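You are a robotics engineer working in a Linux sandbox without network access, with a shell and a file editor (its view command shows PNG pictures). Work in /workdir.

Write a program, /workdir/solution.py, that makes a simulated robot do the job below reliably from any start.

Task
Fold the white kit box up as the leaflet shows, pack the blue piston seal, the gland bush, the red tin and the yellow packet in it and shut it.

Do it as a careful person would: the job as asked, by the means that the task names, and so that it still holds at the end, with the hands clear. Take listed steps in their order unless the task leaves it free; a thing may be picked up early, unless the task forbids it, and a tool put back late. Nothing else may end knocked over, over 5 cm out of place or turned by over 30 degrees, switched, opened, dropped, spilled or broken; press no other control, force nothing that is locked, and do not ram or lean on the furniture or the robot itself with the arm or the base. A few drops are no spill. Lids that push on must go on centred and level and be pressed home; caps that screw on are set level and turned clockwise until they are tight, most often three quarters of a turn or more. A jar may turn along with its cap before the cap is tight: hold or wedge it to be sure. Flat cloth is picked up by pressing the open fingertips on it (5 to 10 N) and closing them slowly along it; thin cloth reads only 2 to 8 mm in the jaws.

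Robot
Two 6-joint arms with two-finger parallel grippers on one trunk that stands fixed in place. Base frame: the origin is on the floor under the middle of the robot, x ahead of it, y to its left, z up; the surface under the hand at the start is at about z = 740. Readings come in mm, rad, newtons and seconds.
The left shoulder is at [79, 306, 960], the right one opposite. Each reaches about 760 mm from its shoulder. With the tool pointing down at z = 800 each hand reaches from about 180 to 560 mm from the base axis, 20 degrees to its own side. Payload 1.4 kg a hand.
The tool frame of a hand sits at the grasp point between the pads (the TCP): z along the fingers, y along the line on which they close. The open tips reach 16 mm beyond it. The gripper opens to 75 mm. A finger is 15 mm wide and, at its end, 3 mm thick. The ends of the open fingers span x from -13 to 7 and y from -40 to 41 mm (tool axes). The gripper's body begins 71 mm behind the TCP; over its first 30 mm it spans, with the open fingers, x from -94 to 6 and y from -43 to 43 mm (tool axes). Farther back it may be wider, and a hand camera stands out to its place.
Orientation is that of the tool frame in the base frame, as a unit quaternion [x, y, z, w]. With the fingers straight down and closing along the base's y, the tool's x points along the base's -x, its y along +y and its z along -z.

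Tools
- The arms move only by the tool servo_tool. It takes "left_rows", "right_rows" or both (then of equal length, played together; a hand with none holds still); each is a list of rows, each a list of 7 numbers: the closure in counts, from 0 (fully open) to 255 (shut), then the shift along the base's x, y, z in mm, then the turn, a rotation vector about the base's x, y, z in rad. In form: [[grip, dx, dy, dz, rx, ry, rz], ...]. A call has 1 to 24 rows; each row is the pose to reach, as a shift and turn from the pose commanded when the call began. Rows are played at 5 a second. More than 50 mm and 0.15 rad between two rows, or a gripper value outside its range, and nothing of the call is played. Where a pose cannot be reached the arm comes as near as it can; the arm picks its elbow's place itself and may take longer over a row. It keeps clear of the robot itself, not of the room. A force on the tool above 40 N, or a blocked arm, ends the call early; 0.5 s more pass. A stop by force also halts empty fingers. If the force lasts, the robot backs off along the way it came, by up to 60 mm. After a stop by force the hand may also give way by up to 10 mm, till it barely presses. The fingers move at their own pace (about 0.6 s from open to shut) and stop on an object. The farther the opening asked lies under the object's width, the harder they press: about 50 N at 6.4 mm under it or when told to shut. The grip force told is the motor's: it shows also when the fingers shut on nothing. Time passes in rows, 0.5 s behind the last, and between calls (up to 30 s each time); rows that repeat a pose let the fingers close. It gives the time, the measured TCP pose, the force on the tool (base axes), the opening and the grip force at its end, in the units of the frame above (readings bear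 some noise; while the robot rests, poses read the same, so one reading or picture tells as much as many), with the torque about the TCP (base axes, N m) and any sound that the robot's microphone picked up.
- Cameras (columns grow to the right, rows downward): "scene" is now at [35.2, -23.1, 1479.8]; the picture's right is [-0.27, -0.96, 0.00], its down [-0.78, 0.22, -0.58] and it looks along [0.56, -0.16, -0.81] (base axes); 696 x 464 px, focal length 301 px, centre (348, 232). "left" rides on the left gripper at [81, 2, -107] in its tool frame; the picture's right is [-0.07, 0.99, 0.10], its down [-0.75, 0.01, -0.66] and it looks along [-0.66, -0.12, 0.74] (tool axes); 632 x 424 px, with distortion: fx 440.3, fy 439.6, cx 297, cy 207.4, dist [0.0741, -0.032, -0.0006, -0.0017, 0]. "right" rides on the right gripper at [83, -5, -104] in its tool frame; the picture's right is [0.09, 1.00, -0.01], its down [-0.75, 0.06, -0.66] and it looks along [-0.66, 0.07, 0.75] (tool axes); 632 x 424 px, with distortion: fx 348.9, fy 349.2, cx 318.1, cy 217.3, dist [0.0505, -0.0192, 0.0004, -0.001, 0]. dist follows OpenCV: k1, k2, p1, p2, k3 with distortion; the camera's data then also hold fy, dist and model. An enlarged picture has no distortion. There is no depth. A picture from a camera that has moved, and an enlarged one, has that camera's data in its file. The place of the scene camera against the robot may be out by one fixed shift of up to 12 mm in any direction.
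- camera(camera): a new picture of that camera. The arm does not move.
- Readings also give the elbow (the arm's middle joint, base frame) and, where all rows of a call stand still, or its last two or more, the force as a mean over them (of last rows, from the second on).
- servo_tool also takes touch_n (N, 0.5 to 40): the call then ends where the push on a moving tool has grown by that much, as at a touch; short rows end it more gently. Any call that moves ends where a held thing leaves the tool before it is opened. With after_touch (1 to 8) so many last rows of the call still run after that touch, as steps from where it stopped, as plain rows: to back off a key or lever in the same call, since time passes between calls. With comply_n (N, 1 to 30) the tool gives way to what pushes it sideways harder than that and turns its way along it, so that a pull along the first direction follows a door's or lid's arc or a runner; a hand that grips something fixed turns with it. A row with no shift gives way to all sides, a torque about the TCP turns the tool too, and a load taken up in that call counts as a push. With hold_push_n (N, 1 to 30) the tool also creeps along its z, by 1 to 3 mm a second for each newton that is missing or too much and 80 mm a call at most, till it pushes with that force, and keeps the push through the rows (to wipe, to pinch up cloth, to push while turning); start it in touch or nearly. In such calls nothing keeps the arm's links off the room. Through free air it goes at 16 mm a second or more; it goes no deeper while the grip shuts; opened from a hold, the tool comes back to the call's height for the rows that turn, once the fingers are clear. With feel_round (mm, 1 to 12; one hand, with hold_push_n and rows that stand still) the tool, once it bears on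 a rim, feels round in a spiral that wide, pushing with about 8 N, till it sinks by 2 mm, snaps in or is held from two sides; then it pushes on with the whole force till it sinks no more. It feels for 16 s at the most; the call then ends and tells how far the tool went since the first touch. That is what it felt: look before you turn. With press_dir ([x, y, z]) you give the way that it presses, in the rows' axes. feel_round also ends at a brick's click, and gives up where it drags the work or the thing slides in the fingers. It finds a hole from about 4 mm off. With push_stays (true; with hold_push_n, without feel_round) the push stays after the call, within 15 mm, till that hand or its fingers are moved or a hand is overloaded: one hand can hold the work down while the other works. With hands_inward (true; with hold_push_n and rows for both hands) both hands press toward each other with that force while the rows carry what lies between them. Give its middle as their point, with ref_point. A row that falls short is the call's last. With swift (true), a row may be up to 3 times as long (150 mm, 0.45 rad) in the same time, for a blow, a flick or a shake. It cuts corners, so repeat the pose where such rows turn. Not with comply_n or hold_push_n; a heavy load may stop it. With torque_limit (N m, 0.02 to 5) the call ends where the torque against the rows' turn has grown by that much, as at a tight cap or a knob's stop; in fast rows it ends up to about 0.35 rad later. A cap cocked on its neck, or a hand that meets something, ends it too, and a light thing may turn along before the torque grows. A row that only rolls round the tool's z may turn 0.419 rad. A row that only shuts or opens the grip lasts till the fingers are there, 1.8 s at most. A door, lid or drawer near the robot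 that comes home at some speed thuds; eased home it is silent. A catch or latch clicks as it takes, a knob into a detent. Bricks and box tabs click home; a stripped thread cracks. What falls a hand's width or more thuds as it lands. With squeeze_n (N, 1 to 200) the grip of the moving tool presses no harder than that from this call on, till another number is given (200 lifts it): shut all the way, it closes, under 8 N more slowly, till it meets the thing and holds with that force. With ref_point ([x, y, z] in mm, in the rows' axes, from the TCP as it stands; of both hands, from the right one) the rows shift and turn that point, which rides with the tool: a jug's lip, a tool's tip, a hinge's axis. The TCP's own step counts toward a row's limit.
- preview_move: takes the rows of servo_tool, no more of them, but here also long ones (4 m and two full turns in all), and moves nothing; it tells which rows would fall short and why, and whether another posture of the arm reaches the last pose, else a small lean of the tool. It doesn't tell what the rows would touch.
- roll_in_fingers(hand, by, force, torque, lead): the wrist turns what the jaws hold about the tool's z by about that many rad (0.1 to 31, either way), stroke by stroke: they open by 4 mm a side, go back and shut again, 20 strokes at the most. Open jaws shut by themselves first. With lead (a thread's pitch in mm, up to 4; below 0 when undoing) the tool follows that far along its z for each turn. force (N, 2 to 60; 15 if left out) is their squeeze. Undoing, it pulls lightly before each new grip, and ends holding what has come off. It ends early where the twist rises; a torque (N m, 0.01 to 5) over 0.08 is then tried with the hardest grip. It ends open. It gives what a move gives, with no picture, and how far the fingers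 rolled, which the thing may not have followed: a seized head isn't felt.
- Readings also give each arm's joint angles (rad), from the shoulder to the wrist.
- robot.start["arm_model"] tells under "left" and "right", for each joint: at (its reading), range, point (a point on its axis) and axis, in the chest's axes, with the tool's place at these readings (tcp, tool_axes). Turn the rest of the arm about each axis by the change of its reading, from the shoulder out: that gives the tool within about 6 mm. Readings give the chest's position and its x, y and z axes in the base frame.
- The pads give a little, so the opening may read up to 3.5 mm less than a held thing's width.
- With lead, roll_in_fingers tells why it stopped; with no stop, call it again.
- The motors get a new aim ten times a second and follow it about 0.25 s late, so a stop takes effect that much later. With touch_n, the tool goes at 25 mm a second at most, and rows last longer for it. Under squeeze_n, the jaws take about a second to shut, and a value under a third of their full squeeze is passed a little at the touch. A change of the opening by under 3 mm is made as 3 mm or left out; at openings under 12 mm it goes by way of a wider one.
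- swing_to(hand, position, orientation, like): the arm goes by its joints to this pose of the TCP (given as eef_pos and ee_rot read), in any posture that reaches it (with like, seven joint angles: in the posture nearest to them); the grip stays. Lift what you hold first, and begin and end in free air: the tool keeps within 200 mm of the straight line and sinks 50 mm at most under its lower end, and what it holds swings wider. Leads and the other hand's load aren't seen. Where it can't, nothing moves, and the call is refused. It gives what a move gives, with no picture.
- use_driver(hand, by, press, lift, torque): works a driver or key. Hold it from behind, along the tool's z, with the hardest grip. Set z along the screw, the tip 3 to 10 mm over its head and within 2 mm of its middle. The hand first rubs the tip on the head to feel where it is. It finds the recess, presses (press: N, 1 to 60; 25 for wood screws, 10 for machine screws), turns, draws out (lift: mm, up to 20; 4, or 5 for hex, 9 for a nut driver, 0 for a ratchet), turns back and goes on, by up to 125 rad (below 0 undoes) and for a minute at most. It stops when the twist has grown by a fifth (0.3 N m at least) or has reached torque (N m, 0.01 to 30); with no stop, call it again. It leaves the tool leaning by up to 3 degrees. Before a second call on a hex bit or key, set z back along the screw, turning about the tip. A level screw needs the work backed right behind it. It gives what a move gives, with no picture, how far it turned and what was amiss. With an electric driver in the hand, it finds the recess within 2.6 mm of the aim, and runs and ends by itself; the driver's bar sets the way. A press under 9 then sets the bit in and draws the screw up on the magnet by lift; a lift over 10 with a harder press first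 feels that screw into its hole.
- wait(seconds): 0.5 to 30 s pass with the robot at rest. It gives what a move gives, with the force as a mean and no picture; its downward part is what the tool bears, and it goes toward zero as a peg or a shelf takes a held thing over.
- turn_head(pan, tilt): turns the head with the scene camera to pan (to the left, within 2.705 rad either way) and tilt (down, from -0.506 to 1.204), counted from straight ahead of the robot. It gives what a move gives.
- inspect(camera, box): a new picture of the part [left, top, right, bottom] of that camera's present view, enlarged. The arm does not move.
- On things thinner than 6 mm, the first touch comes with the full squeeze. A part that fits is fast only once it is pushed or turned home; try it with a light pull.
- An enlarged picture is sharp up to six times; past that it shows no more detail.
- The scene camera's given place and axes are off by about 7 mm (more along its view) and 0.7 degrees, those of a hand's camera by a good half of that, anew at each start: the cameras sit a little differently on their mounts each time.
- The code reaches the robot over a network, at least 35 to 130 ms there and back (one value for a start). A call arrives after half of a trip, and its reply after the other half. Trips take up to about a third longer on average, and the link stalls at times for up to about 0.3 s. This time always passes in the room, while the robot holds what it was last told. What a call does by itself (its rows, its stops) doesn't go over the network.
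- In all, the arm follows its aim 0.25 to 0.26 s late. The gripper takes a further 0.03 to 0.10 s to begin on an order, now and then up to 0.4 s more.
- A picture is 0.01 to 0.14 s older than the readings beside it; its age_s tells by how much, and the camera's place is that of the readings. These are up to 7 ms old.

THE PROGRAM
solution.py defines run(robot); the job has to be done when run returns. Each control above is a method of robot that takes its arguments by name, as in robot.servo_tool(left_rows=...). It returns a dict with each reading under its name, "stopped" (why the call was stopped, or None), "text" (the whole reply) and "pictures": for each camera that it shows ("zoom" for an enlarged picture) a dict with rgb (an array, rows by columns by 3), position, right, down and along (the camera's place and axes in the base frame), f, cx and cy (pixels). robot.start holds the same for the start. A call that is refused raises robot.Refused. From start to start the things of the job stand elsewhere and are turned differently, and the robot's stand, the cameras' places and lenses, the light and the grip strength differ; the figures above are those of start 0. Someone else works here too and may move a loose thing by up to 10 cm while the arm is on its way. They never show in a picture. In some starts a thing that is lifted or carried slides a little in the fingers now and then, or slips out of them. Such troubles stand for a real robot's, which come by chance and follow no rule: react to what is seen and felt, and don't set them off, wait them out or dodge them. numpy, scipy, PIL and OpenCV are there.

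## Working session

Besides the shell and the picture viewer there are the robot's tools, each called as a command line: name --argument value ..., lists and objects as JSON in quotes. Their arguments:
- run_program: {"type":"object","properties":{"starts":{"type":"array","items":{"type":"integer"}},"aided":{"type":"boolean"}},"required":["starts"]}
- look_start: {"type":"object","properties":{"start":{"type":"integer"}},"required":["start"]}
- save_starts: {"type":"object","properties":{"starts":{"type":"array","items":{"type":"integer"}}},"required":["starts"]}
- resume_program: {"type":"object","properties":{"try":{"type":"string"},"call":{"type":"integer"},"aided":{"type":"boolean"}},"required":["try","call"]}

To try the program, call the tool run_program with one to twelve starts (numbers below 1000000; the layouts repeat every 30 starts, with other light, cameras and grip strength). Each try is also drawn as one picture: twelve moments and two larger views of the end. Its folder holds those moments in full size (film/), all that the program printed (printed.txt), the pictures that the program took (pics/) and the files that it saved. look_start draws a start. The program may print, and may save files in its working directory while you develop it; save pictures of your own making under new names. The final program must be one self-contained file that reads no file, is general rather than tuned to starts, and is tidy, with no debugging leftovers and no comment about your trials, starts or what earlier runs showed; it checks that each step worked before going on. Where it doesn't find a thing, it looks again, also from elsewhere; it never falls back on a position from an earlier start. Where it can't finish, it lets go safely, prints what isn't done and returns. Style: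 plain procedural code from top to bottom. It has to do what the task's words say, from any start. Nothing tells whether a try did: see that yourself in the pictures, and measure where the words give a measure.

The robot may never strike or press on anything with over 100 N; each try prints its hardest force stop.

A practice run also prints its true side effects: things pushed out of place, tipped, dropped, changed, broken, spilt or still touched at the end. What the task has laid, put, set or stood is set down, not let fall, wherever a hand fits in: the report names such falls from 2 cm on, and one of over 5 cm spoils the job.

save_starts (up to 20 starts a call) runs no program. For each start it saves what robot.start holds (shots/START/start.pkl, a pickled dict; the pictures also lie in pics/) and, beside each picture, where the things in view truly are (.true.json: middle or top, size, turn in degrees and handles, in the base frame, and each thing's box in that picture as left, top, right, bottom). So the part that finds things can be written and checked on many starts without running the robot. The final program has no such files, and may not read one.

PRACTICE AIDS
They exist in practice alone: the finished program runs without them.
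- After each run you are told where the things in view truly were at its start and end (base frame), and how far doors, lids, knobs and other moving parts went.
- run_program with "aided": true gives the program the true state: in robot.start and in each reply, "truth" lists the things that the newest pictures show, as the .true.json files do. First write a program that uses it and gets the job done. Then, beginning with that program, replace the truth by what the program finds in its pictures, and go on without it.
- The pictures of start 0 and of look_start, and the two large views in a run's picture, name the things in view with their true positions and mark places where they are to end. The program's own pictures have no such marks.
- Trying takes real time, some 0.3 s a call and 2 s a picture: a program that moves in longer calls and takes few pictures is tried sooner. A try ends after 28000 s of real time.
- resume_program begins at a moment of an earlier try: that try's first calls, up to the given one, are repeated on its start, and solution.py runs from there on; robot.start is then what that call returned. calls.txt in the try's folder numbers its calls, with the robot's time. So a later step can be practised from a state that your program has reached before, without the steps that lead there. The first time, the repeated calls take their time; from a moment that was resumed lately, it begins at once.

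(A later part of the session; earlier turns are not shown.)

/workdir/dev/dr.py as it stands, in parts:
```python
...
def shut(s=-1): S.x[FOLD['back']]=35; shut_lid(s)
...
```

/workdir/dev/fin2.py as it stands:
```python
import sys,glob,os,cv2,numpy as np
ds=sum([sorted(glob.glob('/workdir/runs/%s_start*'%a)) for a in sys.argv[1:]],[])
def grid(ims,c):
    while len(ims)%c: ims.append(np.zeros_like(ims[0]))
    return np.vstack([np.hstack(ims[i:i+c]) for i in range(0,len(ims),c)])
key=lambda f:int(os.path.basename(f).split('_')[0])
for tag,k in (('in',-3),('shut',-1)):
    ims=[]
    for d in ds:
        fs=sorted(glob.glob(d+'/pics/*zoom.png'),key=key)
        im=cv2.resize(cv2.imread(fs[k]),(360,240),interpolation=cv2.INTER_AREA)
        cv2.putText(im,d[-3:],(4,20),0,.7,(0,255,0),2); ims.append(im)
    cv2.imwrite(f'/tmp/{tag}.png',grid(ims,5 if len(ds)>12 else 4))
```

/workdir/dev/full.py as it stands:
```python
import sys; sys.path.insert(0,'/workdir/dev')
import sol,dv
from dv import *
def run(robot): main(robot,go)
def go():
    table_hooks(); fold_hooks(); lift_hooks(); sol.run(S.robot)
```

run_program --starts '[210,214,219,220,222,223,224,225,243,246,289,230]'

```text
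start 210: the program ran to its end; ended at 945 s after 973 calls; force stops 0; side effects: none; picture: runs/139_start210/film.png
truly, at the start (base frame, mm): white kit box middle [483.0, -205.0, 741.0], turned 46.0 degrees; blue piston seal middle [273.0, -408.0, 748.0], turned 144.0 degrees; white kit box inside top [481.0, -204.0, 743.0], turned 46.0 degrees; gland bush middle [595.0, 189.0, 749.0], turned 157.0 degrees; red tin middle [376.0, 134.0, 749.0], turned -165.0 degrees; yellow packet middle [263.0, -309.0, 750.0], turned -35.0 degrees; white kit box lid flap middle [286.0, -13.0, 741.0], turned to 0.0 degrees (shut 90.0, open 0.0); white kit box lid middle [348.0, -73.0, 741.0], turned to 0.0 degrees (shut 90.0, open 0.0); white kit box left back ear middle [338.0, -216.0, 741.0], turned to 0.0 degrees (shut 90.0, open 0.0); white kit box right lid wing middle [415.0, 0.0, 741.0], turned to 0.0 degrees (shut 90.0, open 0.0); white kit box left side middle [406.0, -283.0, 741.0], turned to 0.0 degrees (shut 90.0, open 0.0); white kit box left lid wing middle [277.0, -142.0, 741.0], turned to 0.0 degrees (shut 90.0, open 0.0); white kit box back wall middle [413.0, -137.0, 741.0], turned to -0.0 degrees (shut 90.0, open 0.0); white kit box right back ear middle [490.0, -60.0, 741.0], turned to 0.0 degrees (shut 90.0, open 0.0); white kit box left front ear middle [478.0, -352.0, 741.0], turned to -0.0 degrees (shut 90.0, open 0.0); white kit box front wall middle [552.0, -272.0, 741.0], turned to -0.0 degrees (shut 90.0, open 0.0)
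truly, at the end (base frame, mm): white kit box middle [342.0, -47.0, 741.0], turned -90.0 degrees; white kit box inside top [344.0, -47.0, 743.0], turned -90.0 degrees
truly, parts that move: white kit box lid flap turns from 90 (shut) to 0 (open) degrees: 0 at the start, -1.7 to 122.7 on the way, 85.8 at the end; white kit box lid turns from 90 (shut) to 0 (open) degrees: 0 at the start, -0.9 to 93.8 on the way, 93.8 at the end; white kit box left back ear turns from 90 (shut) to 0 (open) degrees: 0 at the start, -78.9 to 172 on the way, 89.5 at the end; white kit box right lid wing turns from 90 (shut) to 0 (open) degrees: 0 at the start, 0 to 172 on the way, 93.9 at the end; white kit box left side turns from 90 (shut) to 0 (open) degrees: 0 at the start, 0 to 161.3 on the way, 91.6 at the end; white kit box left lid wing turns from 90 (shut) to 0 (open) degrees: 0 at the start, 0 to 172 on the way, 94.8 at the end; white kit box back wall turns from 90 (shut) to 0 (open) degrees: -0 at the start, -1.2 to 90.5 on the way, 90.5 at the end; white kit box right back ear turns from 90 (shut) to 0 (open) degrees: 0 at the start, -78.9 to 172 on the way, 89.4 at the end
The box is folded, packed and shut.

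start 214: the program ran to its end; ended at 1009 s after 1080 calls; force stops 0; side effects: none; picture: runs/139_start214/film.png
truly, at the start (base frame, mm): white kit box middle [497.0, 154.0, 745.0], turned 73.0 degrees; blue piston seal middle [431.0, -16.0, 753.0], turned -36.0 degrees; white kit box inside top [495.0, 155.0, 747.0], turned 73.0 degrees; gland bush middle [471.0, 398.0, 753.0], turned -109.0 degrees; red tin middle [373.0, 420.0, 753.0], turned 175.0 degrees; yellow packet middle [388.0, -164.0, 753.0], turned -157.0 degrees; white kit box left lid wing middle [285.0, 117.0, 745.0], turned to 0.0 degrees (shut 90.0, open 0.0); white kit box left back ear middle [372.0, 79.0, 745.0], turned to 0.0 degrees (shut 90.0, open 0.0); white kit box left side middle [464.0, 50.0, 745.0], turned to 0.0 degrees (shut 90.0, open 0.0); white kit box lid middle [317.0, 211.0, 745.0], turned to 0.0 degrees (shut 90.0, open 0.0); white kit box back wall middle [404.0, 183.0, 745.0], turned to -0.0 degrees (shut 90.0, open 0.0); white kit box lid flap middle [234.0, 237.0, 745.0], turned to 0.0 degrees (shut 90.0, open 0.0); white kit box left front ear middle [559.0, 21.0, 745.0], turned to -0.0 degrees (shut 90.0, open 0.0); white kit box right lid wing middle [344.0, 306.0, 745.0], turned to 0.0 degrees (shut 90.0, open 0.0); white kit box front wall middle [589.0, 125.0, 745.0], turned to -0.0 degrees (shut 90.0, open 0.0); white kit box right back ear middle [438.0, 287.0, 745.0], turned to 0.0 degrees (shut 90.0, open 0.0)
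truly, at the end (base frame, mm): white kit box middle [332.0, 1.0, 745.0], turned -90.0 degrees; white kit box inside top [334.0, 1.0, 747.0], turned -90.0 degrees
truly, parts that move: white kit box left lid wing turns from 90 (shut) to 0 (open) degrees: 0 at the start, 0 to 172 on the way, 93.4 at the end; white kit box left back ear turns from 90 (shut) to 0 (open) degrees: 0 at the start, -78.9 to 172 on the way, 89.4 at the end; white kit box left side turns from 90 (shut) to 0 (open) degrees: 0 at the start, 0 to 161.1 on the way, 90.6 at the end; white kit box lid turns from 90 (shut) to 0 (open) degrees: 0 at the start, -0.4 to 95.4 on the way, 95.3 at the end; white kit box back wall turns from 90 (shut) to 0 (open) degrees: -0 at the start, -0.8 to 90.5 on the way, 88.4 at the end; white kit box lid flap turns from 90 (shut) to 0 (open) degrees: 0 at the start, -0.7 to 124.1 on the way, 84.3 at the end; white kit box left front ear turns from 90 (shut) to 0 (open) degrees: -0 at the start, -78.9 to 172 on the way, 89.6 at the end; white kit box right lid wing turns from 90 (shut) to 0 (open) degrees: 0 at the start, -1.2 to 172 on the way, 95.2 at the end
advance_blank: the gland bush is not in the jaws
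The box is folded, packed and shut.

start 219: the program ran to its end; ended at 863 s after 908 calls; force stops 0; side effects: none; picture: runs/139_start219/film.png
truly, at the start (base frame, mm): white kit box middle [419.0, 44.0, 732.0], turned -111.0 degrees; blue piston seal middle [437.0, 294.0, 738.0], turned 130.0 degrees; white kit box inside top [421.0, 44.0, 733.0], turned -111.0 degrees; gland bush middle [467.0, 411.0, 739.0], turned -11.0 degrees; red tin middle [279.0, -161.0, 739.0], turned -141.0 degrees; yellow packet middle [423.0, -193.0, 740.0], turned -115.0 degrees; white kit box right side middle [379.0, -57.0, 732.0], turned to 0.0 degrees (shut 90.0, open 0.0); white kit box right front ear middle [287.0, -21.0, 732.0], turned to -0.0 degrees (shut 90.0, open 0.0); white kit box right back ear middle [469.0, -92.0, 732.0], turned to 0.0 degrees (shut 90.0, open 0.0); white kit box front wall middle [329.0, 80.0, 732.0], turned to -0.0 degrees (shut 90.0, open 0.0); white kit box wall top middle [305.0, 89.0, 732.0], turned to -0.0 degrees (shut 90.0, open 0.0); white kit box inner wall middle [281.0, 98.0, 732.0], turned to 0.0 degrees (shut 90.0, open 0.0); white kit box left front ear middle [366.0, 182.0, 732.0], turned to -0.0 degrees (shut 90.0, open 0.0); white kit box back wall middle [509.0, 9.0, 732.0], turned to -0.0 degrees (shut 90.0, open 0.0); white kit box right lid wing middle [561.0, -118.0, 732.0], turned to 0.0 degrees (shut 90.0, open 0.0); white kit box left side middle [459.0, 146.0, 732.0], turned to 0.0 degrees (shut 90.0, open 0.0)
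truly, at the end (base frame, mm): white kit box middle [330.0, -8.0, 732.0], turned -85.0 degrees; white kit box inside top [332.0, -8.0, 733.0], turned -85.0 degrees
truly, parts that move: white kit box right side turns from 90 (shut) to 0 (open) degrees: 0 at the start, 0 to 161.1 on the way, 90 at the end; white kit box right front ear turns from 90 (shut) to 0 (open) degrees: -0 at the start, -78.9 to 172 on the way, 89.6 at the end; white kit box right back ear turns from 90 (shut) to 0 (open) degrees: 0 at the start, -78.9 to 172 on the way, 89.4 at the end; white kit box front wall turns from 90 (shut) to 0 (open) degrees: -0 at the start, -0 to 90.6 on the way, 89.3 at the end; white kit box wall top turns from 90 (shut) to 0 (open) degrees: -0 at the start, -0 to 98.6 on the way, 89 at the end; white kit box inner wall turns from 90 (shut) to 0 (open) degrees: 0 at the start, -7.6 to 99.3 on the way, 90.1 at the end; white kit box left front ear turns from 90 (shut) to 0 (open) degrees: -0 at the start, -77.7 to 172 on the way, 89.6 at the end; white kit box back wall turns from 90 (shut) to 0 (open) degrees: -0 at the start, -1.1 to 90.5 on the way, 87.4 at the end
The box is folded, packed and shut.

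start 220: the program ran to its end; ended at 759 s after 825 calls; force stops 0; side effects: none; picture: runs/139_start220/film.png
truly, at the start (base frame, mm): white kit box middle [329.0, 61.0, 735.0], turned -87.0 degrees; blue piston seal middle [423.0, 333.0, 743.0], turned 120.0 degrees; white kit box inside top [331.0, 62.0, 736.0], turned -87.0 degrees; gland bush middle [264.0, 235.0, 742.0], turned 155.0 degrees; red tin middle [439.0, -266.0, 743.0], turned 148.0 degrees; yellow packet middle [643.0, -187.0, 743.0], turned -12.0 degrees; white kit box left side middle [323.0, 170.0, 735.0], turned to 0.0 degrees (shut 90.0, open 0.0); white kit box right side middle [335.0, -48.0, 735.0], turned to 0.0 degrees (shut 90.0, open 0.0); white kit box left back ear middle [419.0, 176.0, 735.0], turned to 0.0 degrees (shut 90.0, open 0.0); white kit box right front ear middle [236.0, -53.0, 735.0], turned to -0.0 degrees (shut 90.0, open 0.0); white kit box left front ear middle [224.0, 165.0, 735.0], turned to -0.0 degrees (shut 90.0, open 0.0); white kit box right back ear middle [431.0, -42.0, 735.0], turned to 0.0 degrees (shut 90.0, open 0.0); white kit box back wall middle [426.0, 67.0, 735.0], turned to -0.0 degrees (shut 90.0, open 0.0); white kit box front wall middle [232.0, 56.0, 735.0], turned to -0.0 degrees (shut 90.0, open 0.0); white kit box left lid wing middle [514.0, 171.0, 735.0], turned to 0.0 degrees (shut 90.0, open 0.0); white kit box wall top middle [206.0, 55.0, 735.0], turned to -0.0 degrees (shut 90.0, open 0.0)
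truly, at the end (base frame, mm): white kit box middle [337.0, -4.0, 735.0], turned -87.0 degrees; white kit box inside top [339.0, -4.0, 736.0], turned -87.0 degrees
truly, parts that move: white kit box left side turns from 90 (shut) to 0 (open) degrees: 0 at the start, 0 to 161.2 on the way, 90.7 at the end; white kit box right side turns from 90 (shut) to 0 (open) degrees: 0 at the start, 0 to 160.9 on the way, 90.4 at the end; white kit box left back ear turns from 90 (shut) to 0 (open) degrees: 0 at the start, -78.9 to 172 on the way, 89.4 at the end; white kit box right front ear turns from 90 (shut) to 0 (open) degrees: -0 at the start, -78.5 to 172 on the way, 89.6 at the end; white kit box left front ear turns from 90 (shut) to 0 (open) degrees: -0 at the start, -78.9 to 172 on the way, 89.6 at the end; white kit box right back ear turns from 90 (shut) to 0 (open) degrees: 0 at the start, -78.5 to 172 on the way, 89.4 at the end; white kit box back wall turns from 90 (shut) to 0 (open) degrees: -0 at the start, -1.2 to 90.5 on the way, 87.8 at the end; white kit box front wall turns from 90 (shut) to 0 (open) degrees: -0 at the start, -0 to 90.6 on the way, 89.4 at the end
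The box is folded, packed and shut.

start 222: the program ran to its end; ended at 912 s after 1039 calls; force stops 0; side effects: none; picture: runs/139_start222/film.png
truly, at the start (base frame, mm): white kit box middle [499.0, -54.0, 737.0], turned -133.0 degrees; blue piston seal middle [356.0, 259.0, 744.0], turned 32.0 degrees; white kit box inside top [500.0, -56.0, 738.0], turned -133.0 degrees; gland bush middle [395.0, -311.0, 744.0], turned 101.0 degrees; red tin middle [392.0, -195.0, 744.0], turned -14.0 degrees; yellow packet middle [583.0, 235.0, 744.0], turned -151.0 degrees; white kit box right side middle [424.0, -135.0, 737.0], turned to 0.0 degrees (shut 90.0, open 0.0); white kit box right front ear middle [352.0, -67.0, 737.0], turned to -0.0 degrees (shut 90.0, open 0.0); white kit box right back ear middle [495.0, -200.0, 737.0], turned to 0.0 degrees (shut 90.0, open 0.0); white kit box inner wall middle [390.0, 46.0, 737.0], turned to 0.0 degrees (shut 90.0, open 0.0); white kit box wall top middle [409.0, 29.0, 737.0], turned to -0.0 degrees (shut 90.0, open 0.0); white kit box front wall middle [428.0, 11.0, 737.0], turned to -0.0 degrees (shut 90.0, open 0.0); white kit box right lid wing middle [572.0, -257.0, 737.0], turned to 0.0 degrees (shut 90.0, open 0.0); white kit box back wall middle [570.0, -120.0, 737.0], turned to -0.0 degrees (shut 90.0, open 0.0); white kit box left front ear middle [500.0, 93.0, 737.0], turned to -0.0 degrees (shut 90.0, open 0.0); white kit box lid middle [637.0, -182.0, 737.0], turned to 0.0 degrees (shut 90.0, open 0.0)
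truly, at the end (base frame, mm): white kit box middle [347.0, 2.0, 737.0], turned -88.0 degrees; white kit box inside top [349.0, 2.0, 738.0], turned -88.0 degrees
truly, parts that move: white kit box right side turns from 90 (shut) to 0 (open) degrees: 0 at the start, 0 to 161.2 on the way, 90 at the end; white kit box right front ear turns from 90 (shut) to 0 (open) degrees: -0 at the start, -78.9 to 172 on the way, 89.6 at the end; white kit box right back ear turns from 90 (shut) to 0 (open) degrees: 0 at the start, -78.9 to 172 on the way, 89.4 at the end; white kit box inner wall turns from 90 (shut) to 0 (open) degrees: 0 at the start, -7.1 to 108.7 on the way, 91.7 at the end; white kit box wall top turns from 90 (shut) to 0 (open) degrees: -0 at the start, -0 to 97.9 on the way, 87.4 at the end; white kit box front wall turns from 90 (shut) to 0 (open) degrees: -0 at the start, -0 to 90.5 on the way, 89.4 at the end; white kit box right lid wing turns from 90 (shut) to 0 (open) degrees: 0 at the start, -1.5 to 172 on the way, 93.7 at the end; white kit box back wall turns from 90 (shut) to 0 (open) degrees: -0 at the start, -1.1 to 90.5 on the way, 90 at the end
advance_blank: the red tin is not in the jaws
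The box is folded, packed and shut.

start 223: the program ran to its end; ended at 803 s after 891 calls; force stops 0; side effects: none; picture: runs/139_start223/film.png
truly, at the start (base frame, mm): white kit box middle [424.0, 150.0, 733.0], turned -95.0 degrees; blue piston seal middle [497.0, -66.0, 740.0], turned -130.0 degrees; white kit box inside top [425.0, 150.0, 734.0], turned -95.0 degrees; gland bush middle [626.0, -230.0, 741.0], turned 37.0 degrees; red tin middle [446.0, 320.0, 740.0], turned 114.0 degrees; yellow packet middle [374.0, 341.0, 740.0], turned 163.0 degrees; white kit box left front ear middle [334.0, 268.0, 733.0], turned to -0.0 degrees (shut 90.0, open 0.0); white kit box left side middle [433.0, 259.0, 733.0], turned to 0.0 degrees (shut 90.0, open 0.0); white kit box front wall middle [327.0, 159.0, 733.0], turned to -0.0 degrees (shut 90.0, open 0.0); white kit box wall top middle [301.0, 161.0, 733.0], turned to -0.0 degrees (shut 90.0, open 0.0); white kit box inner wall middle [276.0, 163.0, 733.0], turned to 0.0 degrees (shut 90.0, open 0.0); white kit box left back ear middle [529.0, 251.0, 733.0], turned to 0.0 degrees (shut 90.0, open 0.0); white kit box back wall middle [520.0, 142.0, 733.0], turned to -0.0 degrees (shut 90.0, open 0.0); white kit box right front ear middle [315.0, 50.0, 733.0], turned to -0.0 degrees (shut 90.0, open 0.0); white kit box right side middle [414.0, 42.0, 733.0], turned to 0.0 degrees (shut 90.0, open 0.0); white kit box left lid wing middle [623.0, 233.0, 733.0], turned to 0.0 degrees (shut 90.0, open 0.0)
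truly, at the end (base frame, mm): white kit box middle [327.0, 2.0, 733.0], turned -86.0 degrees; white kit box inside top [329.0, 2.0, 734.0], turned -86.0 degrees
truly, parts that move: white kit box left front ear turns from 90 (shut) to 0 (open) degrees: -0 at the start, -78.5 to 172 on the way, 89.6 at the end; white kit box left side turns from 90 (shut) to 0 (open) degrees: 0 at the start, 0 to 160.9 on the way, 91.6 at the end; white kit box front wall turns from 90 (shut) to 0 (open) degrees: -0 at the start, -0 to 90.6 on the way, 89.4 at the end; white kit box wall top turns from 90 (shut) to 0 (open) degrees: -0 at the start, -0 to 98.4 on the way, 84.4 at the end; white kit box inner wall turns from 90 (shut) to 0 (open) degrees: 0 at the start, -6 to 109.8 on the way, 94.6 at the end; white kit box left back ear turns from 90 (shut) to 0 (open) degrees: 0 at the start, -78.4 to 172 on the way, 89.5 at the end; white kit box back wall turns from 90 (shut) to 0 (open) degrees: -0 at the start, -0.9 to 90.5 on the way, 87.4 at the end; white kit box right front ear turns from 90 (shut) to 0 (open) degrees: -0 at the start, -78.9 to 172 on the way, 89.6 at the end
carry_in: the red tin is not in the jaws
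The box is folded, packed and shut.

start 224: the program ran to its end; ended at 1097 s after 1131 calls; force stops 0; side effects: none; picture: runs/139_start224/film.png
truly, at the start (base frame, mm): white kit box middle [331.0, 111.0, 741.0], turned -123.0 degrees; blue piston seal middle [339.0, -203.0, 749.0], turned 74.0 degrees; white kit box inside top [332.0, 110.0, 743.0], turned -123.0 degrees; gland bush middle [321.0, 300.0, 749.0], turned 29.0 degrees; red tin middle [272.0, -127.0, 749.0], turned 7.0 degrees; yellow packet middle [195.0, 356.0, 750.0], turned -120.0 degrees; white kit box right side middle [271.0, 19.0, 741.0], turned to 0.0 degrees (shut 90.0, open 0.0); white kit box right back ear middle [352.0, -33.0, 741.0], turned to 0.0 degrees (shut 90.0, open 0.0); white kit box right front ear middle [188.0, 73.0, 741.0], turned to -0.0 degrees (shut 90.0, open 0.0); white kit box back wall middle [412.0, 58.0, 742.0], turned to 0.0 degrees (shut 90.0, open 0.0); white kit box right lid wing middle [437.0, -76.0, 741.0], turned to 0.0 degrees (shut 90.0, open 0.0); white kit box front wall middle [249.0, 164.0, 741.0], turned to 0.0 degrees (shut 90.0, open 0.0); white kit box left front ear middle [306.0, 256.0, 741.0], turned to -0.0 degrees (shut 90.0, open 0.0); white kit box wall top middle [228.0, 178.0, 741.0], turned to 0.0 degrees (shut 90.0, open 0.0); white kit box lid middle [489.0, 9.0, 741.0], turned to -0.0 degrees (shut 90.0, open 0.0); white kit box inner wall middle [206.0, 191.0, 741.0], turned to 0.0 degrees (shut 90.0, open 0.0)
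truly, at the end (base frame, mm): white kit box middle [345.0, -95.0, 741.0], turned -89.0 degrees; white kit box inside top [347.0, -95.0, 743.0], turned -89.0 degrees; leaflet middle [597.0, 466.0, 873.0], turned -87.0 degrees; white kit box right side middle [347.0, -182.0, 764.0], turned to 90.0 degrees (shut 90.0, open 0.0); white kit box right lid wing middle [351.0, -176.0, 766.0], turned to 93.5 degrees (shut 90.0, open 0.0)
truly, parts that move: white kit box right side turns from 90 (shut) to 0 (open) degrees: 0 at the start, 0 to 161.1 on the way, 90 at the end; white kit box right back ear turns from 90 (shut) to 0 (open) degrees: 0 at the start, -78.9 to 172 on the way, 89.4 at the end; white kit box right front ear turns from 90 (shut) to 0 (open) degrees: -0 at the start, -78.9 to 172 on the way, 89.6 at the end; white kit box back wall turns from 90 (shut) to 0 (open) degrees: 0 at the start, -1.2 to 90.5 on the way, 87.4 at the end; white kit box right lid wing turns from 90 (shut) to 0 (open) degrees: 0 at the start, 0 to 172 on the way, 93.5 at the end; white kit box front wall turns from 90 (shut) to 0 (open) degrees: 0 at the start, 0 to 90.6 on the way, 89.4 at the end; white kit box left front ear turns from 90 (shut) to 0 (open) degrees: -0 at the start, -77.7 to 172 on the way, 89.6 at the end; white kit box wall top turns from 90 (shut) to 0 (open) degrees: 0 at the start, 0 to 97.8 on the way, 85 at the end
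carry_in: the red tin is not in the jaws
The box is folded, packed and shut.

start 225: the program ran to its end; ended at 828 s after 904 calls; force stops 0; side effects: none; picture: runs/139_start225/film.png
truly, at the start (base frame, mm): white kit box middle [458.0, -31.0, 745.0], turned -83.0 degrees; blue piston seal middle [506.0, -234.0, 752.0], turned -96.0 degrees; white kit box inside top [460.0, -31.0, 747.0], turned -83.0 degrees; gland bush middle [306.0, -209.0, 753.0], turned 132.0 degrees; red tin middle [461.0, 220.0, 753.0], turned 10.0 degrees; yellow packet middle [341.0, 167.0, 752.0], turned 103.0 degrees; white kit box right front ear middle [372.0, -151.0, 745.0], turned to -0.0 degrees (shut 90.0, open 0.0); white kit box inner wall middle [311.0, -49.0, 745.0], turned to 0.0 degrees (shut 90.0, open 0.0); white kit box wall top middle [336.0, -46.0, 745.0], turned to -0.0 degrees (shut 90.0, open 0.0); white kit box front wall middle [362.0, -43.0, 745.0], turned to -0.0 degrees (shut 90.0, open 0.0); white kit box left front ear middle [346.0, 65.0, 745.0], turned to -0.0 degrees (shut 90.0, open 0.0); white kit box right side middle [471.0, -139.0, 745.0], turned to 0.0 degrees (shut 90.0, open 0.0); white kit box left side middle [445.0, 77.0, 745.0], turned to 0.0 degrees (shut 90.0, open 0.0); white kit box right back ear middle [566.0, -128.0, 745.0], turned to 0.0 degrees (shut 90.0, open 0.0); white kit box left back ear middle [540.0, 89.0, 745.0], turned to 0.0 degrees (shut 90.0, open 0.0); white kit box back wall middle [554.0, -19.0, 745.0], turned to -0.0 degrees (shut 90.0, open 0.0)
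truly, at the end (base frame, mm): white kit box middle [334.0, 2.0, 745.0], turned -89.0 degrees; white kit box inside top [336.0, 2.0, 747.0], turned -89.0 degrees
truly, parts that move: white kit box right front ear turns from 90 (shut) to 0 (open) degrees: -0 at the start, -78.9 to 172 on the way, 89.6 at the end; white kit box inner wall turns from 90 (shut) to 0 (open) degrees: 0 at the start, -2.6 to 109.8 on the way, 94.4 at the end; white kit box wall top turns from 90 (shut) to 0 (open) degrees: -0 at the start, -0.6 to 97.9 on the way, 84.7 at the end; white kit box front wall turns from 90 (shut) to 0 (open) degrees: -0 at the start, -0 to 90.6 on the way, 89.4 at the end; white kit box left front ear turns from 90 (shut) to 0 (open) degrees: -0 at the start, -78.6 to 172 on the way, 89.6 at the end; white kit box right side turns from 90 (shut) to 0 (open) degrees: 0 at the start, 0 to 161.2 on the way, 91.1 at the end; white kit box left side turns from 90 (shut) to 0 (open) degrees: 0 at the start, 0 to 160.9 on the way, 90.1 at the end; white kit box right back ear turns from 90 (shut) to 0 (open) degrees: 0 at the start, -78.9 to 172 on the way, 89.4 at the end
The box is folded, packed and shut.

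start 243: the program ran to its end; ended at 333 s after 417 calls; force stops 0; side effects: none; picture: runs/139_start243/film.png
truly, at the start (base frame, mm): white kit box middle [428.0, -78.0, 732.0], turned -111.0 degrees; blue piston seal middle [380.0, -400.0, 739.0], turned 100.0 degrees; white kit box inside top [429.0, -78.0, 733.0], turned -111.0 degrees; gland bush middle [646.0, 59.0, 740.0], turned -36.0 degrees; red tin middle [365.0, -248.0, 739.0], turned 91.0 degrees; yellow packet middle [439.0, 130.0, 739.0], turned -179.0 degrees; white kit box right side middle [388.0, -179.0, 732.0], turned to 0.0 degrees (shut 90.0, open 0.0); white kit box right front ear middle [296.0, -144.0, 732.0], turned to -0.0 degrees (shut 90.0, open 0.0); white kit box right back ear middle [478.0, -214.0, 732.0], turned to 0.0 degrees (shut 90.0, open 0.0); white kit box front wall middle [337.0, -43.0, 732.0], turned to -0.0 degrees (shut 90.0, open 0.0); white kit box wall top middle [313.0, -33.0, 732.0], turned to -0.0 degrees (shut 90.0, open 0.0); white kit box inner wall middle [289.0, -24.0, 732.0], turned to -0.0 degrees (shut 90.0, open 0.0); white kit box back wall middle [518.0, -112.0, 732.0], turned to -0.0 degrees (shut 90.0, open 0.0); white kit box right lid wing middle [570.0, -239.0, 732.0], turned to 0.0 degrees (shut 90.0, open 0.0); white kit box left side middle [467.0, 24.0, 732.0], turned to 0.0 degrees (shut 90.0, open 0.0); white kit box lid middle [603.0, -145.0, 732.0], turned to 0.0 degrees (shut 90.0, open 0.0)
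truly, at the end (base frame, mm): white kit box middle [447.0, -122.0, 732.0], turned -105.0 degrees; blue piston seal middle [380.0, -400.0, 739.0], turned 100.0 degrees; white kit box inside top [448.0, -123.0, 733.0], turned -105.0 degrees; gland bush middle [396.0, 285.0, 740.0], turned -32.0 degrees; red tin middle [317.0, -318.0, 739.0], turned 110.0 degrees; yellow packet middle [410.0, 191.0, 739.0], turned 161.0 degrees; white kit box right front ear middle [323.0, -203.0, 732.0], turned to 0.0 degrees (shut 90.0, open 0.0); white kit box right side middle [419.0, -228.0, 732.0], turned to 0.0 degrees (shut 90.0, open 0.0)
truly, parts that move: white kit box right side turns from 90 (shut) to 0 (open) degrees: 0 at the start, 0 to 0 on the way, 0 at the end; white kit box right front ear turns from 90 (shut) to 0 (open) degrees: -0 at the start, -0 to -0 on the way, 0 at the end; white kit box right back ear turns from 90 (shut) to 0 (open) degrees: 0 at the start, 0 to 0 on the way, 0 at the end; white kit box front wall turns from 90 (shut) to 0 (open) degrees: -0 at the start, -0 to -0 on the way, 0 at the end; white kit box wall top turns from 90 (shut) to 0 (open) degrees: -0 at the start, -0 to -0 on the way, 0 at the end; white kit box inner wall turns from 90 (shut) to 0 (open) degrees: -0 at the start, -0 to -0 on the way, -0 at the end; white kit box back wall turns from 90 (shut) to 0 (open) degrees: -0 at the start, -0 to -0 on the way, -0 at the end; white kit box right lid wing turns from 90 (shut) to 0 (open) degrees: 0 at the start, 0 to 0 on the way, 0 at the end
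lift_side: stopped in row 1 (left hand): the arm was blocked; the commanded pose is now the measured one
Gave up because the left side does not stay up. Not done: fold the box, pack the blue piston seal, pack the gland bush, pack the red tin, pack the yellow packet, shut the box.

start 246: the program ran to its end; ended at 882 s after 954 calls; force stops 0; side effects: none; picture: runs/139_start246/film.png
truly, at the start (base frame, mm): white kit box middle [310.0, 225.0, 746.0], turned -68.0 degrees; blue piston seal middle [187.0, 499.0, 752.0], turned 3.0 degrees; white kit box inside top [312.0, 225.0, 747.0], turned -68.0 degrees; gland bush middle [292.0, 428.0, 753.0], turned -78.0 degrees; red tin middle [342.0, -155.0, 753.0], turned 55.0 degrees; yellow packet middle [426.0, -30.0, 753.0], turned 45.0 degrees; white kit box right front ear middle [258.0, 87.0, 746.0], turned to -0.0 degrees (shut 90.0, open 0.0); white kit box right side middle [350.0, 123.0, 746.0], turned to 0.0 degrees (shut 90.0, open 0.0); white kit box left side middle [270.0, 326.0, 746.0], turned to 0.0 degrees (shut 90.0, open 0.0); white kit box front wall middle [220.0, 189.0, 746.0], turned to -0.0 degrees (shut 90.0, open 0.0); white kit box wall top middle [196.0, 180.0, 746.0], turned to -0.0 degrees (shut 90.0, open 0.0); white kit box inner wall middle [172.0, 170.0, 746.0], turned to 0.0 degrees (shut 90.0, open 0.0); white kit box left front ear middle [178.0, 290.0, 746.0], turned to -0.0 degrees (shut 90.0, open 0.0); white kit box left back ear middle [359.0, 361.0, 746.0], turned to 0.0 degrees (shut 90.0, open 0.0); white kit box right back ear middle [439.0, 159.0, 746.0], turned to 0.0 degrees (shut 90.0, open 0.0); white kit box back wall middle [400.0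, 260.0, 746.0], turned to -0.0 degrees (shut 90.0, open 0.0)
truly, at the end (base frame, mm): white kit box middle [340.0, -5.0, 746.0], turned -92.0 degrees; white kit box inside top [342.0, -5.0, 747.0], turned -92.0 degrees; leaflet middle [375.0, 656.0, 877.0], turned -55.0 degrees
truly, parts that move: white kit box right front ear turns from 90 (shut) to 0 (open) degrees: -0 at the start, -78.9 to 172 on the way, 89.6 at the end; white kit box right side turns from 90 (shut) to 0 (open) degrees: 0 at the start, 0 to 161.3 on the way, 91.1 at the end; white kit box left side turns from 90 (shut) to 0 (open) degrees: 0 at the start, 0 to 160.7 on the way, 91.5 at the end; white kit box front wall turns from 90 (shut) to 0 (open) degrees: -0 at the start, -0 to 89.9 on the way, 89.4 at the end; white kit box wall top turns from 90 (shut) to 0 (open) degrees: -0 at the start, -0.4 to 98.1 on the way, 87.1 at the end; white kit box inner wall turns from 90 (shut) to 0 (open) degrees: 0 at the start, -7.4 to 110.2 on the way, 93.1 at the end; white kit box left front ear turns from 90 (shut) to 0 (open) degrees: -0 at the start, -77.7 to 172 on the way, 89.6 at the end; white kit box left back ear turns from 90 (shut) to 0 (open) degrees: 0 at the start, -77.7 to 172 on the way, 89.5 at the end
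The box is folded, packed and shut.

start 289: the program ran to its end; ended at 794 s after 899 calls; force stops 0; side effects: none; picture: runs/139_start289/film.png
truly, at the start (base frame, mm): white kit box middle [507.0, -129.0, 746.0], turned -120.0 degrees; blue piston seal middle [487.0, 108.0, 752.0], turned -118.0 degrees; white kit box inside top [508.0, -130.0, 747.0], turned -120.0 degrees; gland bush middle [387.0, 191.0, 753.0], turned 19.0 degrees; red tin middle [445.0, -426.0, 753.0], turned 14.0 degrees; yellow packet middle [306.0, -287.0, 753.0], turned 54.0 degrees; white kit box inner wall middle [379.0, -54.0, 746.0], turned to 0.0 degrees (shut 90.0, open 0.0); white kit box wall top middle [401.0, -67.0, 746.0], turned to -0.0 degrees (shut 90.0, open 0.0); white kit box front wall middle [423.0, -80.0, 746.0], turned to -0.0 degrees (shut 90.0, open 0.0); white kit box right front ear middle [366.0, -173.0, 746.0], turned to -0.0 degrees (shut 90.0, open 0.0); white kit box left front ear middle [476.0, 15.0, 746.0], turned to -0.0 degrees (shut 90.0, open 0.0); white kit box right side middle [452.0, -223.0, 746.0], turned to 0.0 degrees (shut 90.0, open 0.0); white kit box left side middle [562.0, -35.0, 746.0], turned to 0.0 degrees (shut 90.0, open 0.0); white kit box right back ear middle [535.0, -272.0, 746.0], turned to 0.0 degrees (shut 90.0, open 0.0); white kit box back wall middle [590.0, -178.0, 746.0], turned to -0.0 degrees (shut 90.0, open 0.0); white kit box left back ear middle [645.0, -84.0, 746.0], turned to 0.0 degrees (shut 90.0, open 0.0)
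truly, at the end (base frame, mm): white kit box middle [334.0, -63.0, 746.0], turned -85.0 degrees; white kit box inside top [336.0, -63.0, 747.0], turned -85.0 degrees; white kit box right side middle [343.0, -149.0, 768.0], turned to 90.1 degrees (shut 90.0, open 0.0); white kit box right lid wing middle [347.0, -143.0, 770.0], turned to 93.2 degrees (shut 90.0, open 0.0)
truly, parts that move: white kit box inner wall turns from 90 (shut) to 0 (open) degrees: 0 at the start, -4.1 to 109 on the way, 88.6 at the end; white kit box wall top turns from 90 (shut) to 0 (open) degrees: -0 at the start, -0 to 97.8 on the way, 90.5 at the end; white kit box front wall turns from 90 (shut) to 0 (open) degrees: -0 at the start, -0 to 90.6 on the way, 89.4 at the end; white kit box right front ear turns from 90 (shut) to 0 (open) degrees: -0 at the start, -78.6 to 172 on the way, 89.6 at the end; white kit box left front ear turns from 90 (shut) to 0 (open) degrees: -0 at the start, -78.9 to 172 on the way, 89.6 at the end; white kit box right side turns from 90 (shut) to 0 (open) degrees: 0 at the start, 0 to 160.9 on the way, 90.1 at the end; white kit box left side turns from 90 (shut) to 0 (open) degrees: 0 at the start, 0 to 161.2 on the way, 90.3 at the end; white kit box right back ear turns from 90 (shut) to 0 (open) degrees: 0 at the start, -78.6 to 172 on the way, 89.4 at the end
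The box is folded, packed and shut.

start 230: the program ran to its end; ended at 808 s after 878 calls; force stops 0; side effects: none; picture: runs/139_start230/film.png
truly, at the start (base frame, mm): white kit box middle [472.0, -26.0, 749.0], turned -118.0 degrees; blue piston seal middle [434.0, 179.0, 757.0], turned -121.0 degrees; white kit box inside top [474.0, -27.0, 751.0], turned -118.0 degrees; gland bush middle [535.0, -256.0, 756.0], turned 63.0 degrees; red tin middle [524.0, 199.0, 757.0], turned 107.0 degrees; yellow packet middle [427.0, -255.0, 756.0], turned -110.0 degrees; white kit box right side middle [420.0, -122.0, 749.0], turned to 0.0 degrees (shut 90.0, open 0.0); white kit box right front ear middle [333.0, -75.0, 749.0], turned to -0.0 degrees (shut 90.0, open 0.0); white kit box right back ear middle [505.0, -168.0, 749.0], turned to 0.0 degrees (shut 90.0, open 0.0); white kit box front wall middle [387.0, 20.0, 749.0], turned to -0.0 degrees (shut 90.0, open 0.0); white kit box wall top middle [364.0, 32.0, 749.0], turned to -0.0 degrees (shut 90.0, open 0.0); white kit box inner wall middle [342.0, 45.0, 749.0], turned to 0.0 degrees (shut 90.0, open 0.0); white kit box right lid wing middle [593.0, -204.0, 749.0], turned to 0.0 degrees (shut 90.0, open 0.0); white kit box back wall middle [557.0, -72.0, 749.0], turned to -0.0 degrees (shut 90.0, open 0.0); white kit box lid middle [638.0, -116.0, 749.0], turned to 0.0 degrees (shut 90.0, open 0.0); white kit box left side middle [524.0, 70.0, 749.0], turned to 0.0 degrees (shut 90.0, open 0.0)
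truly, at the end (base frame, mm): white kit box middle [340.0, -58.0, 749.0], turned -87.0 degrees; white kit box inside top [342.0, -58.0, 751.0], turned -87.0 degrees; white kit box right side middle [345.0, -144.0, 772.0], turned to 90.1 degrees (shut 90.0, open 0.0)
truly, parts that move: white kit box right side turns from 90 (shut) to 0 (open) degrees: 0 at the start, 0 to 161 on the way, 90.1 at the end; white kit box right front ear turns from 90 (shut) to 0 (open) degrees: -0 at the start, -78.7 to 172 on the way, 89.6 at the end; white kit box right back ear turns from 90 (shut) to 0 (open) degrees: 0 at the start, -78.7 to 172 on the way, 89.8 at the end; white kit box front wall turns from 90 (shut) to 0 (open) degrees: -0 at the start, -0 to 90.6 on the way, 89.4 at the end; white kit box wall top turns from 90 (shut) to 0 (open) degrees: -0 at the start, -0 to 98.2 on the way, 87.6 at the end; white kit box inner wall turns from 90 (shut) to 0 (open) degrees: 0 at the start, -6.5 to 108.8 on the way, 91.5 at the end; white kit box right lid wing turns from 90 (shut) to 0 (open) degrees: 0 at the start, 0 to 172 on the way, 93.2 at the end; white kit box back wall turns from 90 (shut) to 0 (open) degrees: -0 at the start, -1.1 to 90.5 on the way, 90.5 at the end
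The box is folded, packed and shut.
```

```bash
cd /workdir; cp dev/cand_139.py dev/good_139.py; timeout 100 python3 dev/fin2.py 139; python3 -c "
import cv2,numpy as np
cv2.imwrite('/tmp/b.png',cv2.resize(np.vstack([cv2.imread('/tmp/in.png'),cv2.imread('/tmp/shut.png')]),None,fx=.8,fy=.8,interpolation=cv2.INTER_AREA))"; cp dev/full.py solution.py
```

```text
(no output)
```

View /tmp/b.png

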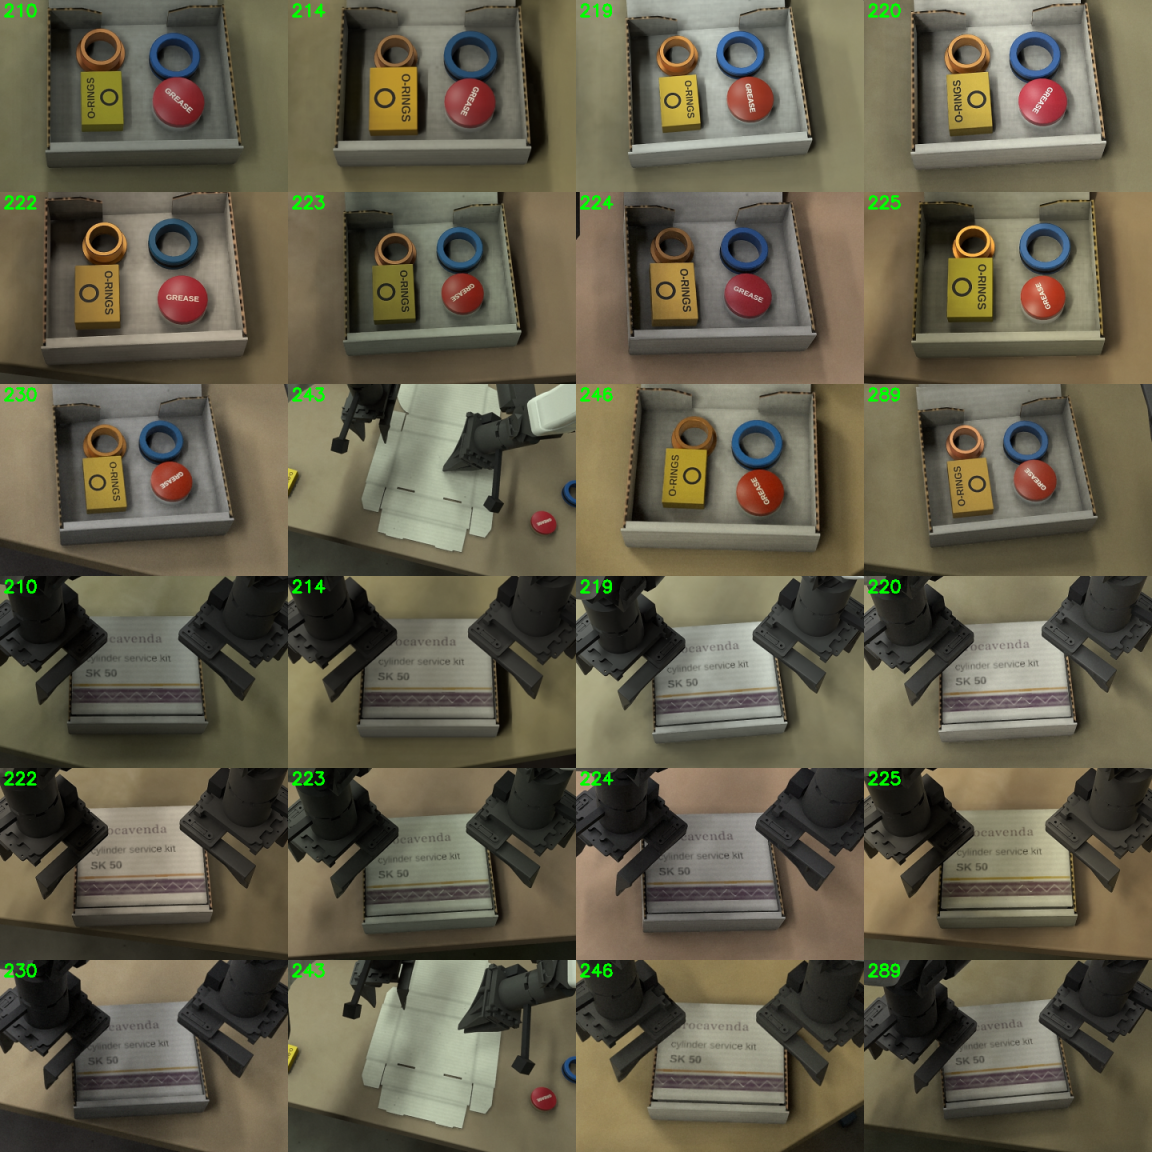

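run_program --starts '[243]' --aided true

```text
start 243: the program ran to its end; ended at 926 s after 1013 calls; force stops 0; side effects: none; picture: runs/140_start243/film.png
truly, at the start (base frame, mm): white kit box middle [428.0, -78.0, 732.0], turned -111.0 degrees; blue piston seal middle [380.0, -400.0, 739.0], turned 100.0 degrees; white kit box inside top [429.0, -78.0, 733.0], turned -111.0 degrees; gland bush middle [646.0, 59.0, 740.0], turned -36.0 degrees; red tin middle [365.0, -248.0, 739.0], turned 91.0 degrees; yellow packet middle [439.0, 130.0, 739.0], turned -179.0 degrees; white kit box right side middle [388.0, -179.0, 732.0], turned to 0.0 degrees (shut 90.0, open 0.0); white kit box right front ear middle [296.0, -144.0, 732.0], turned to -0.0 degrees (shut 90.0, open 0.0); white kit box right back ear middle [478.0, -214.0, 732.0], turned to 0.0 degrees (shut 90.0, open 0.0); white kit box front wall middle [337.0, -43.0, 732.0], turned to -0.0 degrees (shut 90.0, open 0.0); white kit box wall top middle [313.0, -33.0, 732.0], turned to -0.0 degrees (shut 90.0, open 0.0); white kit box inner wall middle [289.0, -24.0, 732.0], turned to -0.0 degrees (shut 90.0, open 0.0); white kit box back wall middle [518.0, -112.0, 732.0], turned to -0.0 degrees (shut 90.0, open 0.0); white kit box right lid wing middle [570.0, -239.0, 732.0], turned to 0.0 degrees (shut 90.0, open 0.0); white kit box left side middle [467.0, 24.0, 732.0], turned to 0.0 degrees (shut 90.0, open 0.0); white kit box lid middle [603.0, -145.0, 732.0], turned to 0.0 degrees (shut 90.0, open 0.0)
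truly, at the end (base frame, mm): white kit box middle [333.0, -54.0, 732.0], turned -91.0 degrees; white kit box inside top [334.0, -54.0, 733.0], turned -91.0 degrees; white kit box right side middle [331.0, -141.0, 755.0], turned to 89.9 degrees (shut 90.0, open 0.0)
truly, parts that move: white kit box right side turns from 90 (shut) to 0 (open) degrees: 0 at the start, 0 to 160.7 on the way, 89.9 at the end; white kit box right front ear turns from 90 (shut) to 0 (open) degrees: -0 at the start, -77.8 to 172 on the way, 89.6 at the end; white kit box right back ear turns from 90 (shut) to 0 (open) degrees: 0 at the start, -77.8 to 172 on the way, 89.4 at the end; white kit box front wall turns from 90 (shut) to 0 (open) degrees: -0 at the start, -0 to 90.6 on the way, 89.4 at the end; white kit box wall top turns from 90 (shut) to 0 (open) degrees: -0 at the start, -0 to 97.8 on the way, 87.3 at the end; white kit box inner wall turns from 90 (shut) to 0 (open) degrees: -0 at the start, -1 to 110.3 on the way, 91.8 at the end; white kit box back wall turns from 90 (shut) to 0 (open) degrees: -0 at the start, -1.1 to 90.5 on the way, 89.1 at the end; white kit box right lid wing turns from 90 (shut) to 0 (open) degrees: 0 at the start, -0.1 to 172 on the way, 93.5 at the end
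```

```bash
cd /workdir && cp dev/good_139.py solution.py; cut -c1-130 runs/140_start243/log.txt | sed -n '/make_room/,$p' | head -32
```

```text
240 make_room t213 [-1.7 -6.5 -0.2  7.8]
278 calibrate t249 [-0.6 -6.  -0.8 -4.1]
281 look t254 0.95 [-1.9 -5.4 -0.8]
LIFT 10 10 12 14 2
297 look t265 0.96 [-1.8 -5.3 -0.8] L2/2
LIFT 12 10 14 26 28 101
315 look t276 0.89 [-2.  -5.9 -1. ] L57/57
349 look t298 0.59 [-1.  -5.6 -0.9] L93/91 LF-40/-39 LB-42/-39
354 look t308 0.95 [-0.9 -5.2 -0.9]
LIFT 10 2 5 11 15 21 7
374 look t320 0.93 [-1.  -5.5 -0.9] R7/7
LIFT 12 13 16 22 25 34 39
394 look t332 0.93 [-1.9 -5.5 -0.8] R31/31
430 look t354 0.87 [-1.7 -5.7 -0.8] R91/91 RF-39/-39 RB-38/-39
433 look t361 0.91 [-1.7 -5.4 -0.8]
453 look t388 0.85 [-1.9 -5.5 -0.5] R90/90 RF93/90 RB89/90
458 look t396 0.83 [-1.8 -5.8 -0.6]
478 look t424 0.69 [-1.8 -5.6 -0.5] L93/92 LF93/90 LB89/91
481 look t431 0.78 [-1.6 -6.  -0.6]
LIFT 11 3/1/1 3/3/2 4/6/5 5/10/9 7/14/13 5/32/15 1/15/-1
507 look t449 0.76 [-0.6 -6.3 -0.5] F-1/1 T14/15
510 look t455 0.80 [-0.6 -6.1 -0.5]
522 look t468 0.68 [-0.9 -6.1 -0.5] F37/38 T31/19 I0/9
542 roll_front t484 [443, -115, -104, 0] L92 R90 LF90 RF90 LB91 RB90 F88 T97 I55 | l e[ 0  2 -6] F[-1 -2 -2] g30
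NOTE 554 heard: click, click
565 look t504 0.82 [-0.3 -5.8 -0.6] F89/89
571 tip_box t514 [350, -59, -89, 15] T86 I95 | l e[1 4 4] F[ 1  0 -5] g9
583 raise_lid t530 [350, -60, -88, 0] B88 Lid9 RW3 | r e[ 1 -4 -3] F[ 0 -1  0] g20
601 twist_wings t557 [339, -56, -91, 0] B36 Lid0 LW56 RW56 | r e[-1 -1 -1] F[0 0 1] g25
604 look t557 0.84 [ 0.5 -4.5 -0.8] B36/36 LW57/56 RW56/56
607 look t565 0.83 [-0.3 -4.9 -0.8]
621 twist_flap t587 [340, -57, -91, 0] B38 Lid4 Fl61 | r e[-1 -1  0] F[0 0 0] g25
```

```bash
cd /workdir && cmp solution.py dev/good_139.py && cmp solution.py dev/sol.py && echo same && wc solution.py && python3 -c "import ast;ast.parse(open('solution.py').read());print('parses')" && grep -n "open(\|pickle\|truth\|imwrite\|\.save(" solution.py; ls; ls runs 2>/dev/null | tail -15
```

```text
same
 2066 13823 93828 solution.py
parses
__pycache__
dev
pics
runs
shots
solution.py
start0
137_start213
138_start213
139_start210
139_start214
139_start219
139_start220
139_start222
139_start223
139_start224
139_start225
139_start230
139_start243
139_start246
139_start289
140_start243
```

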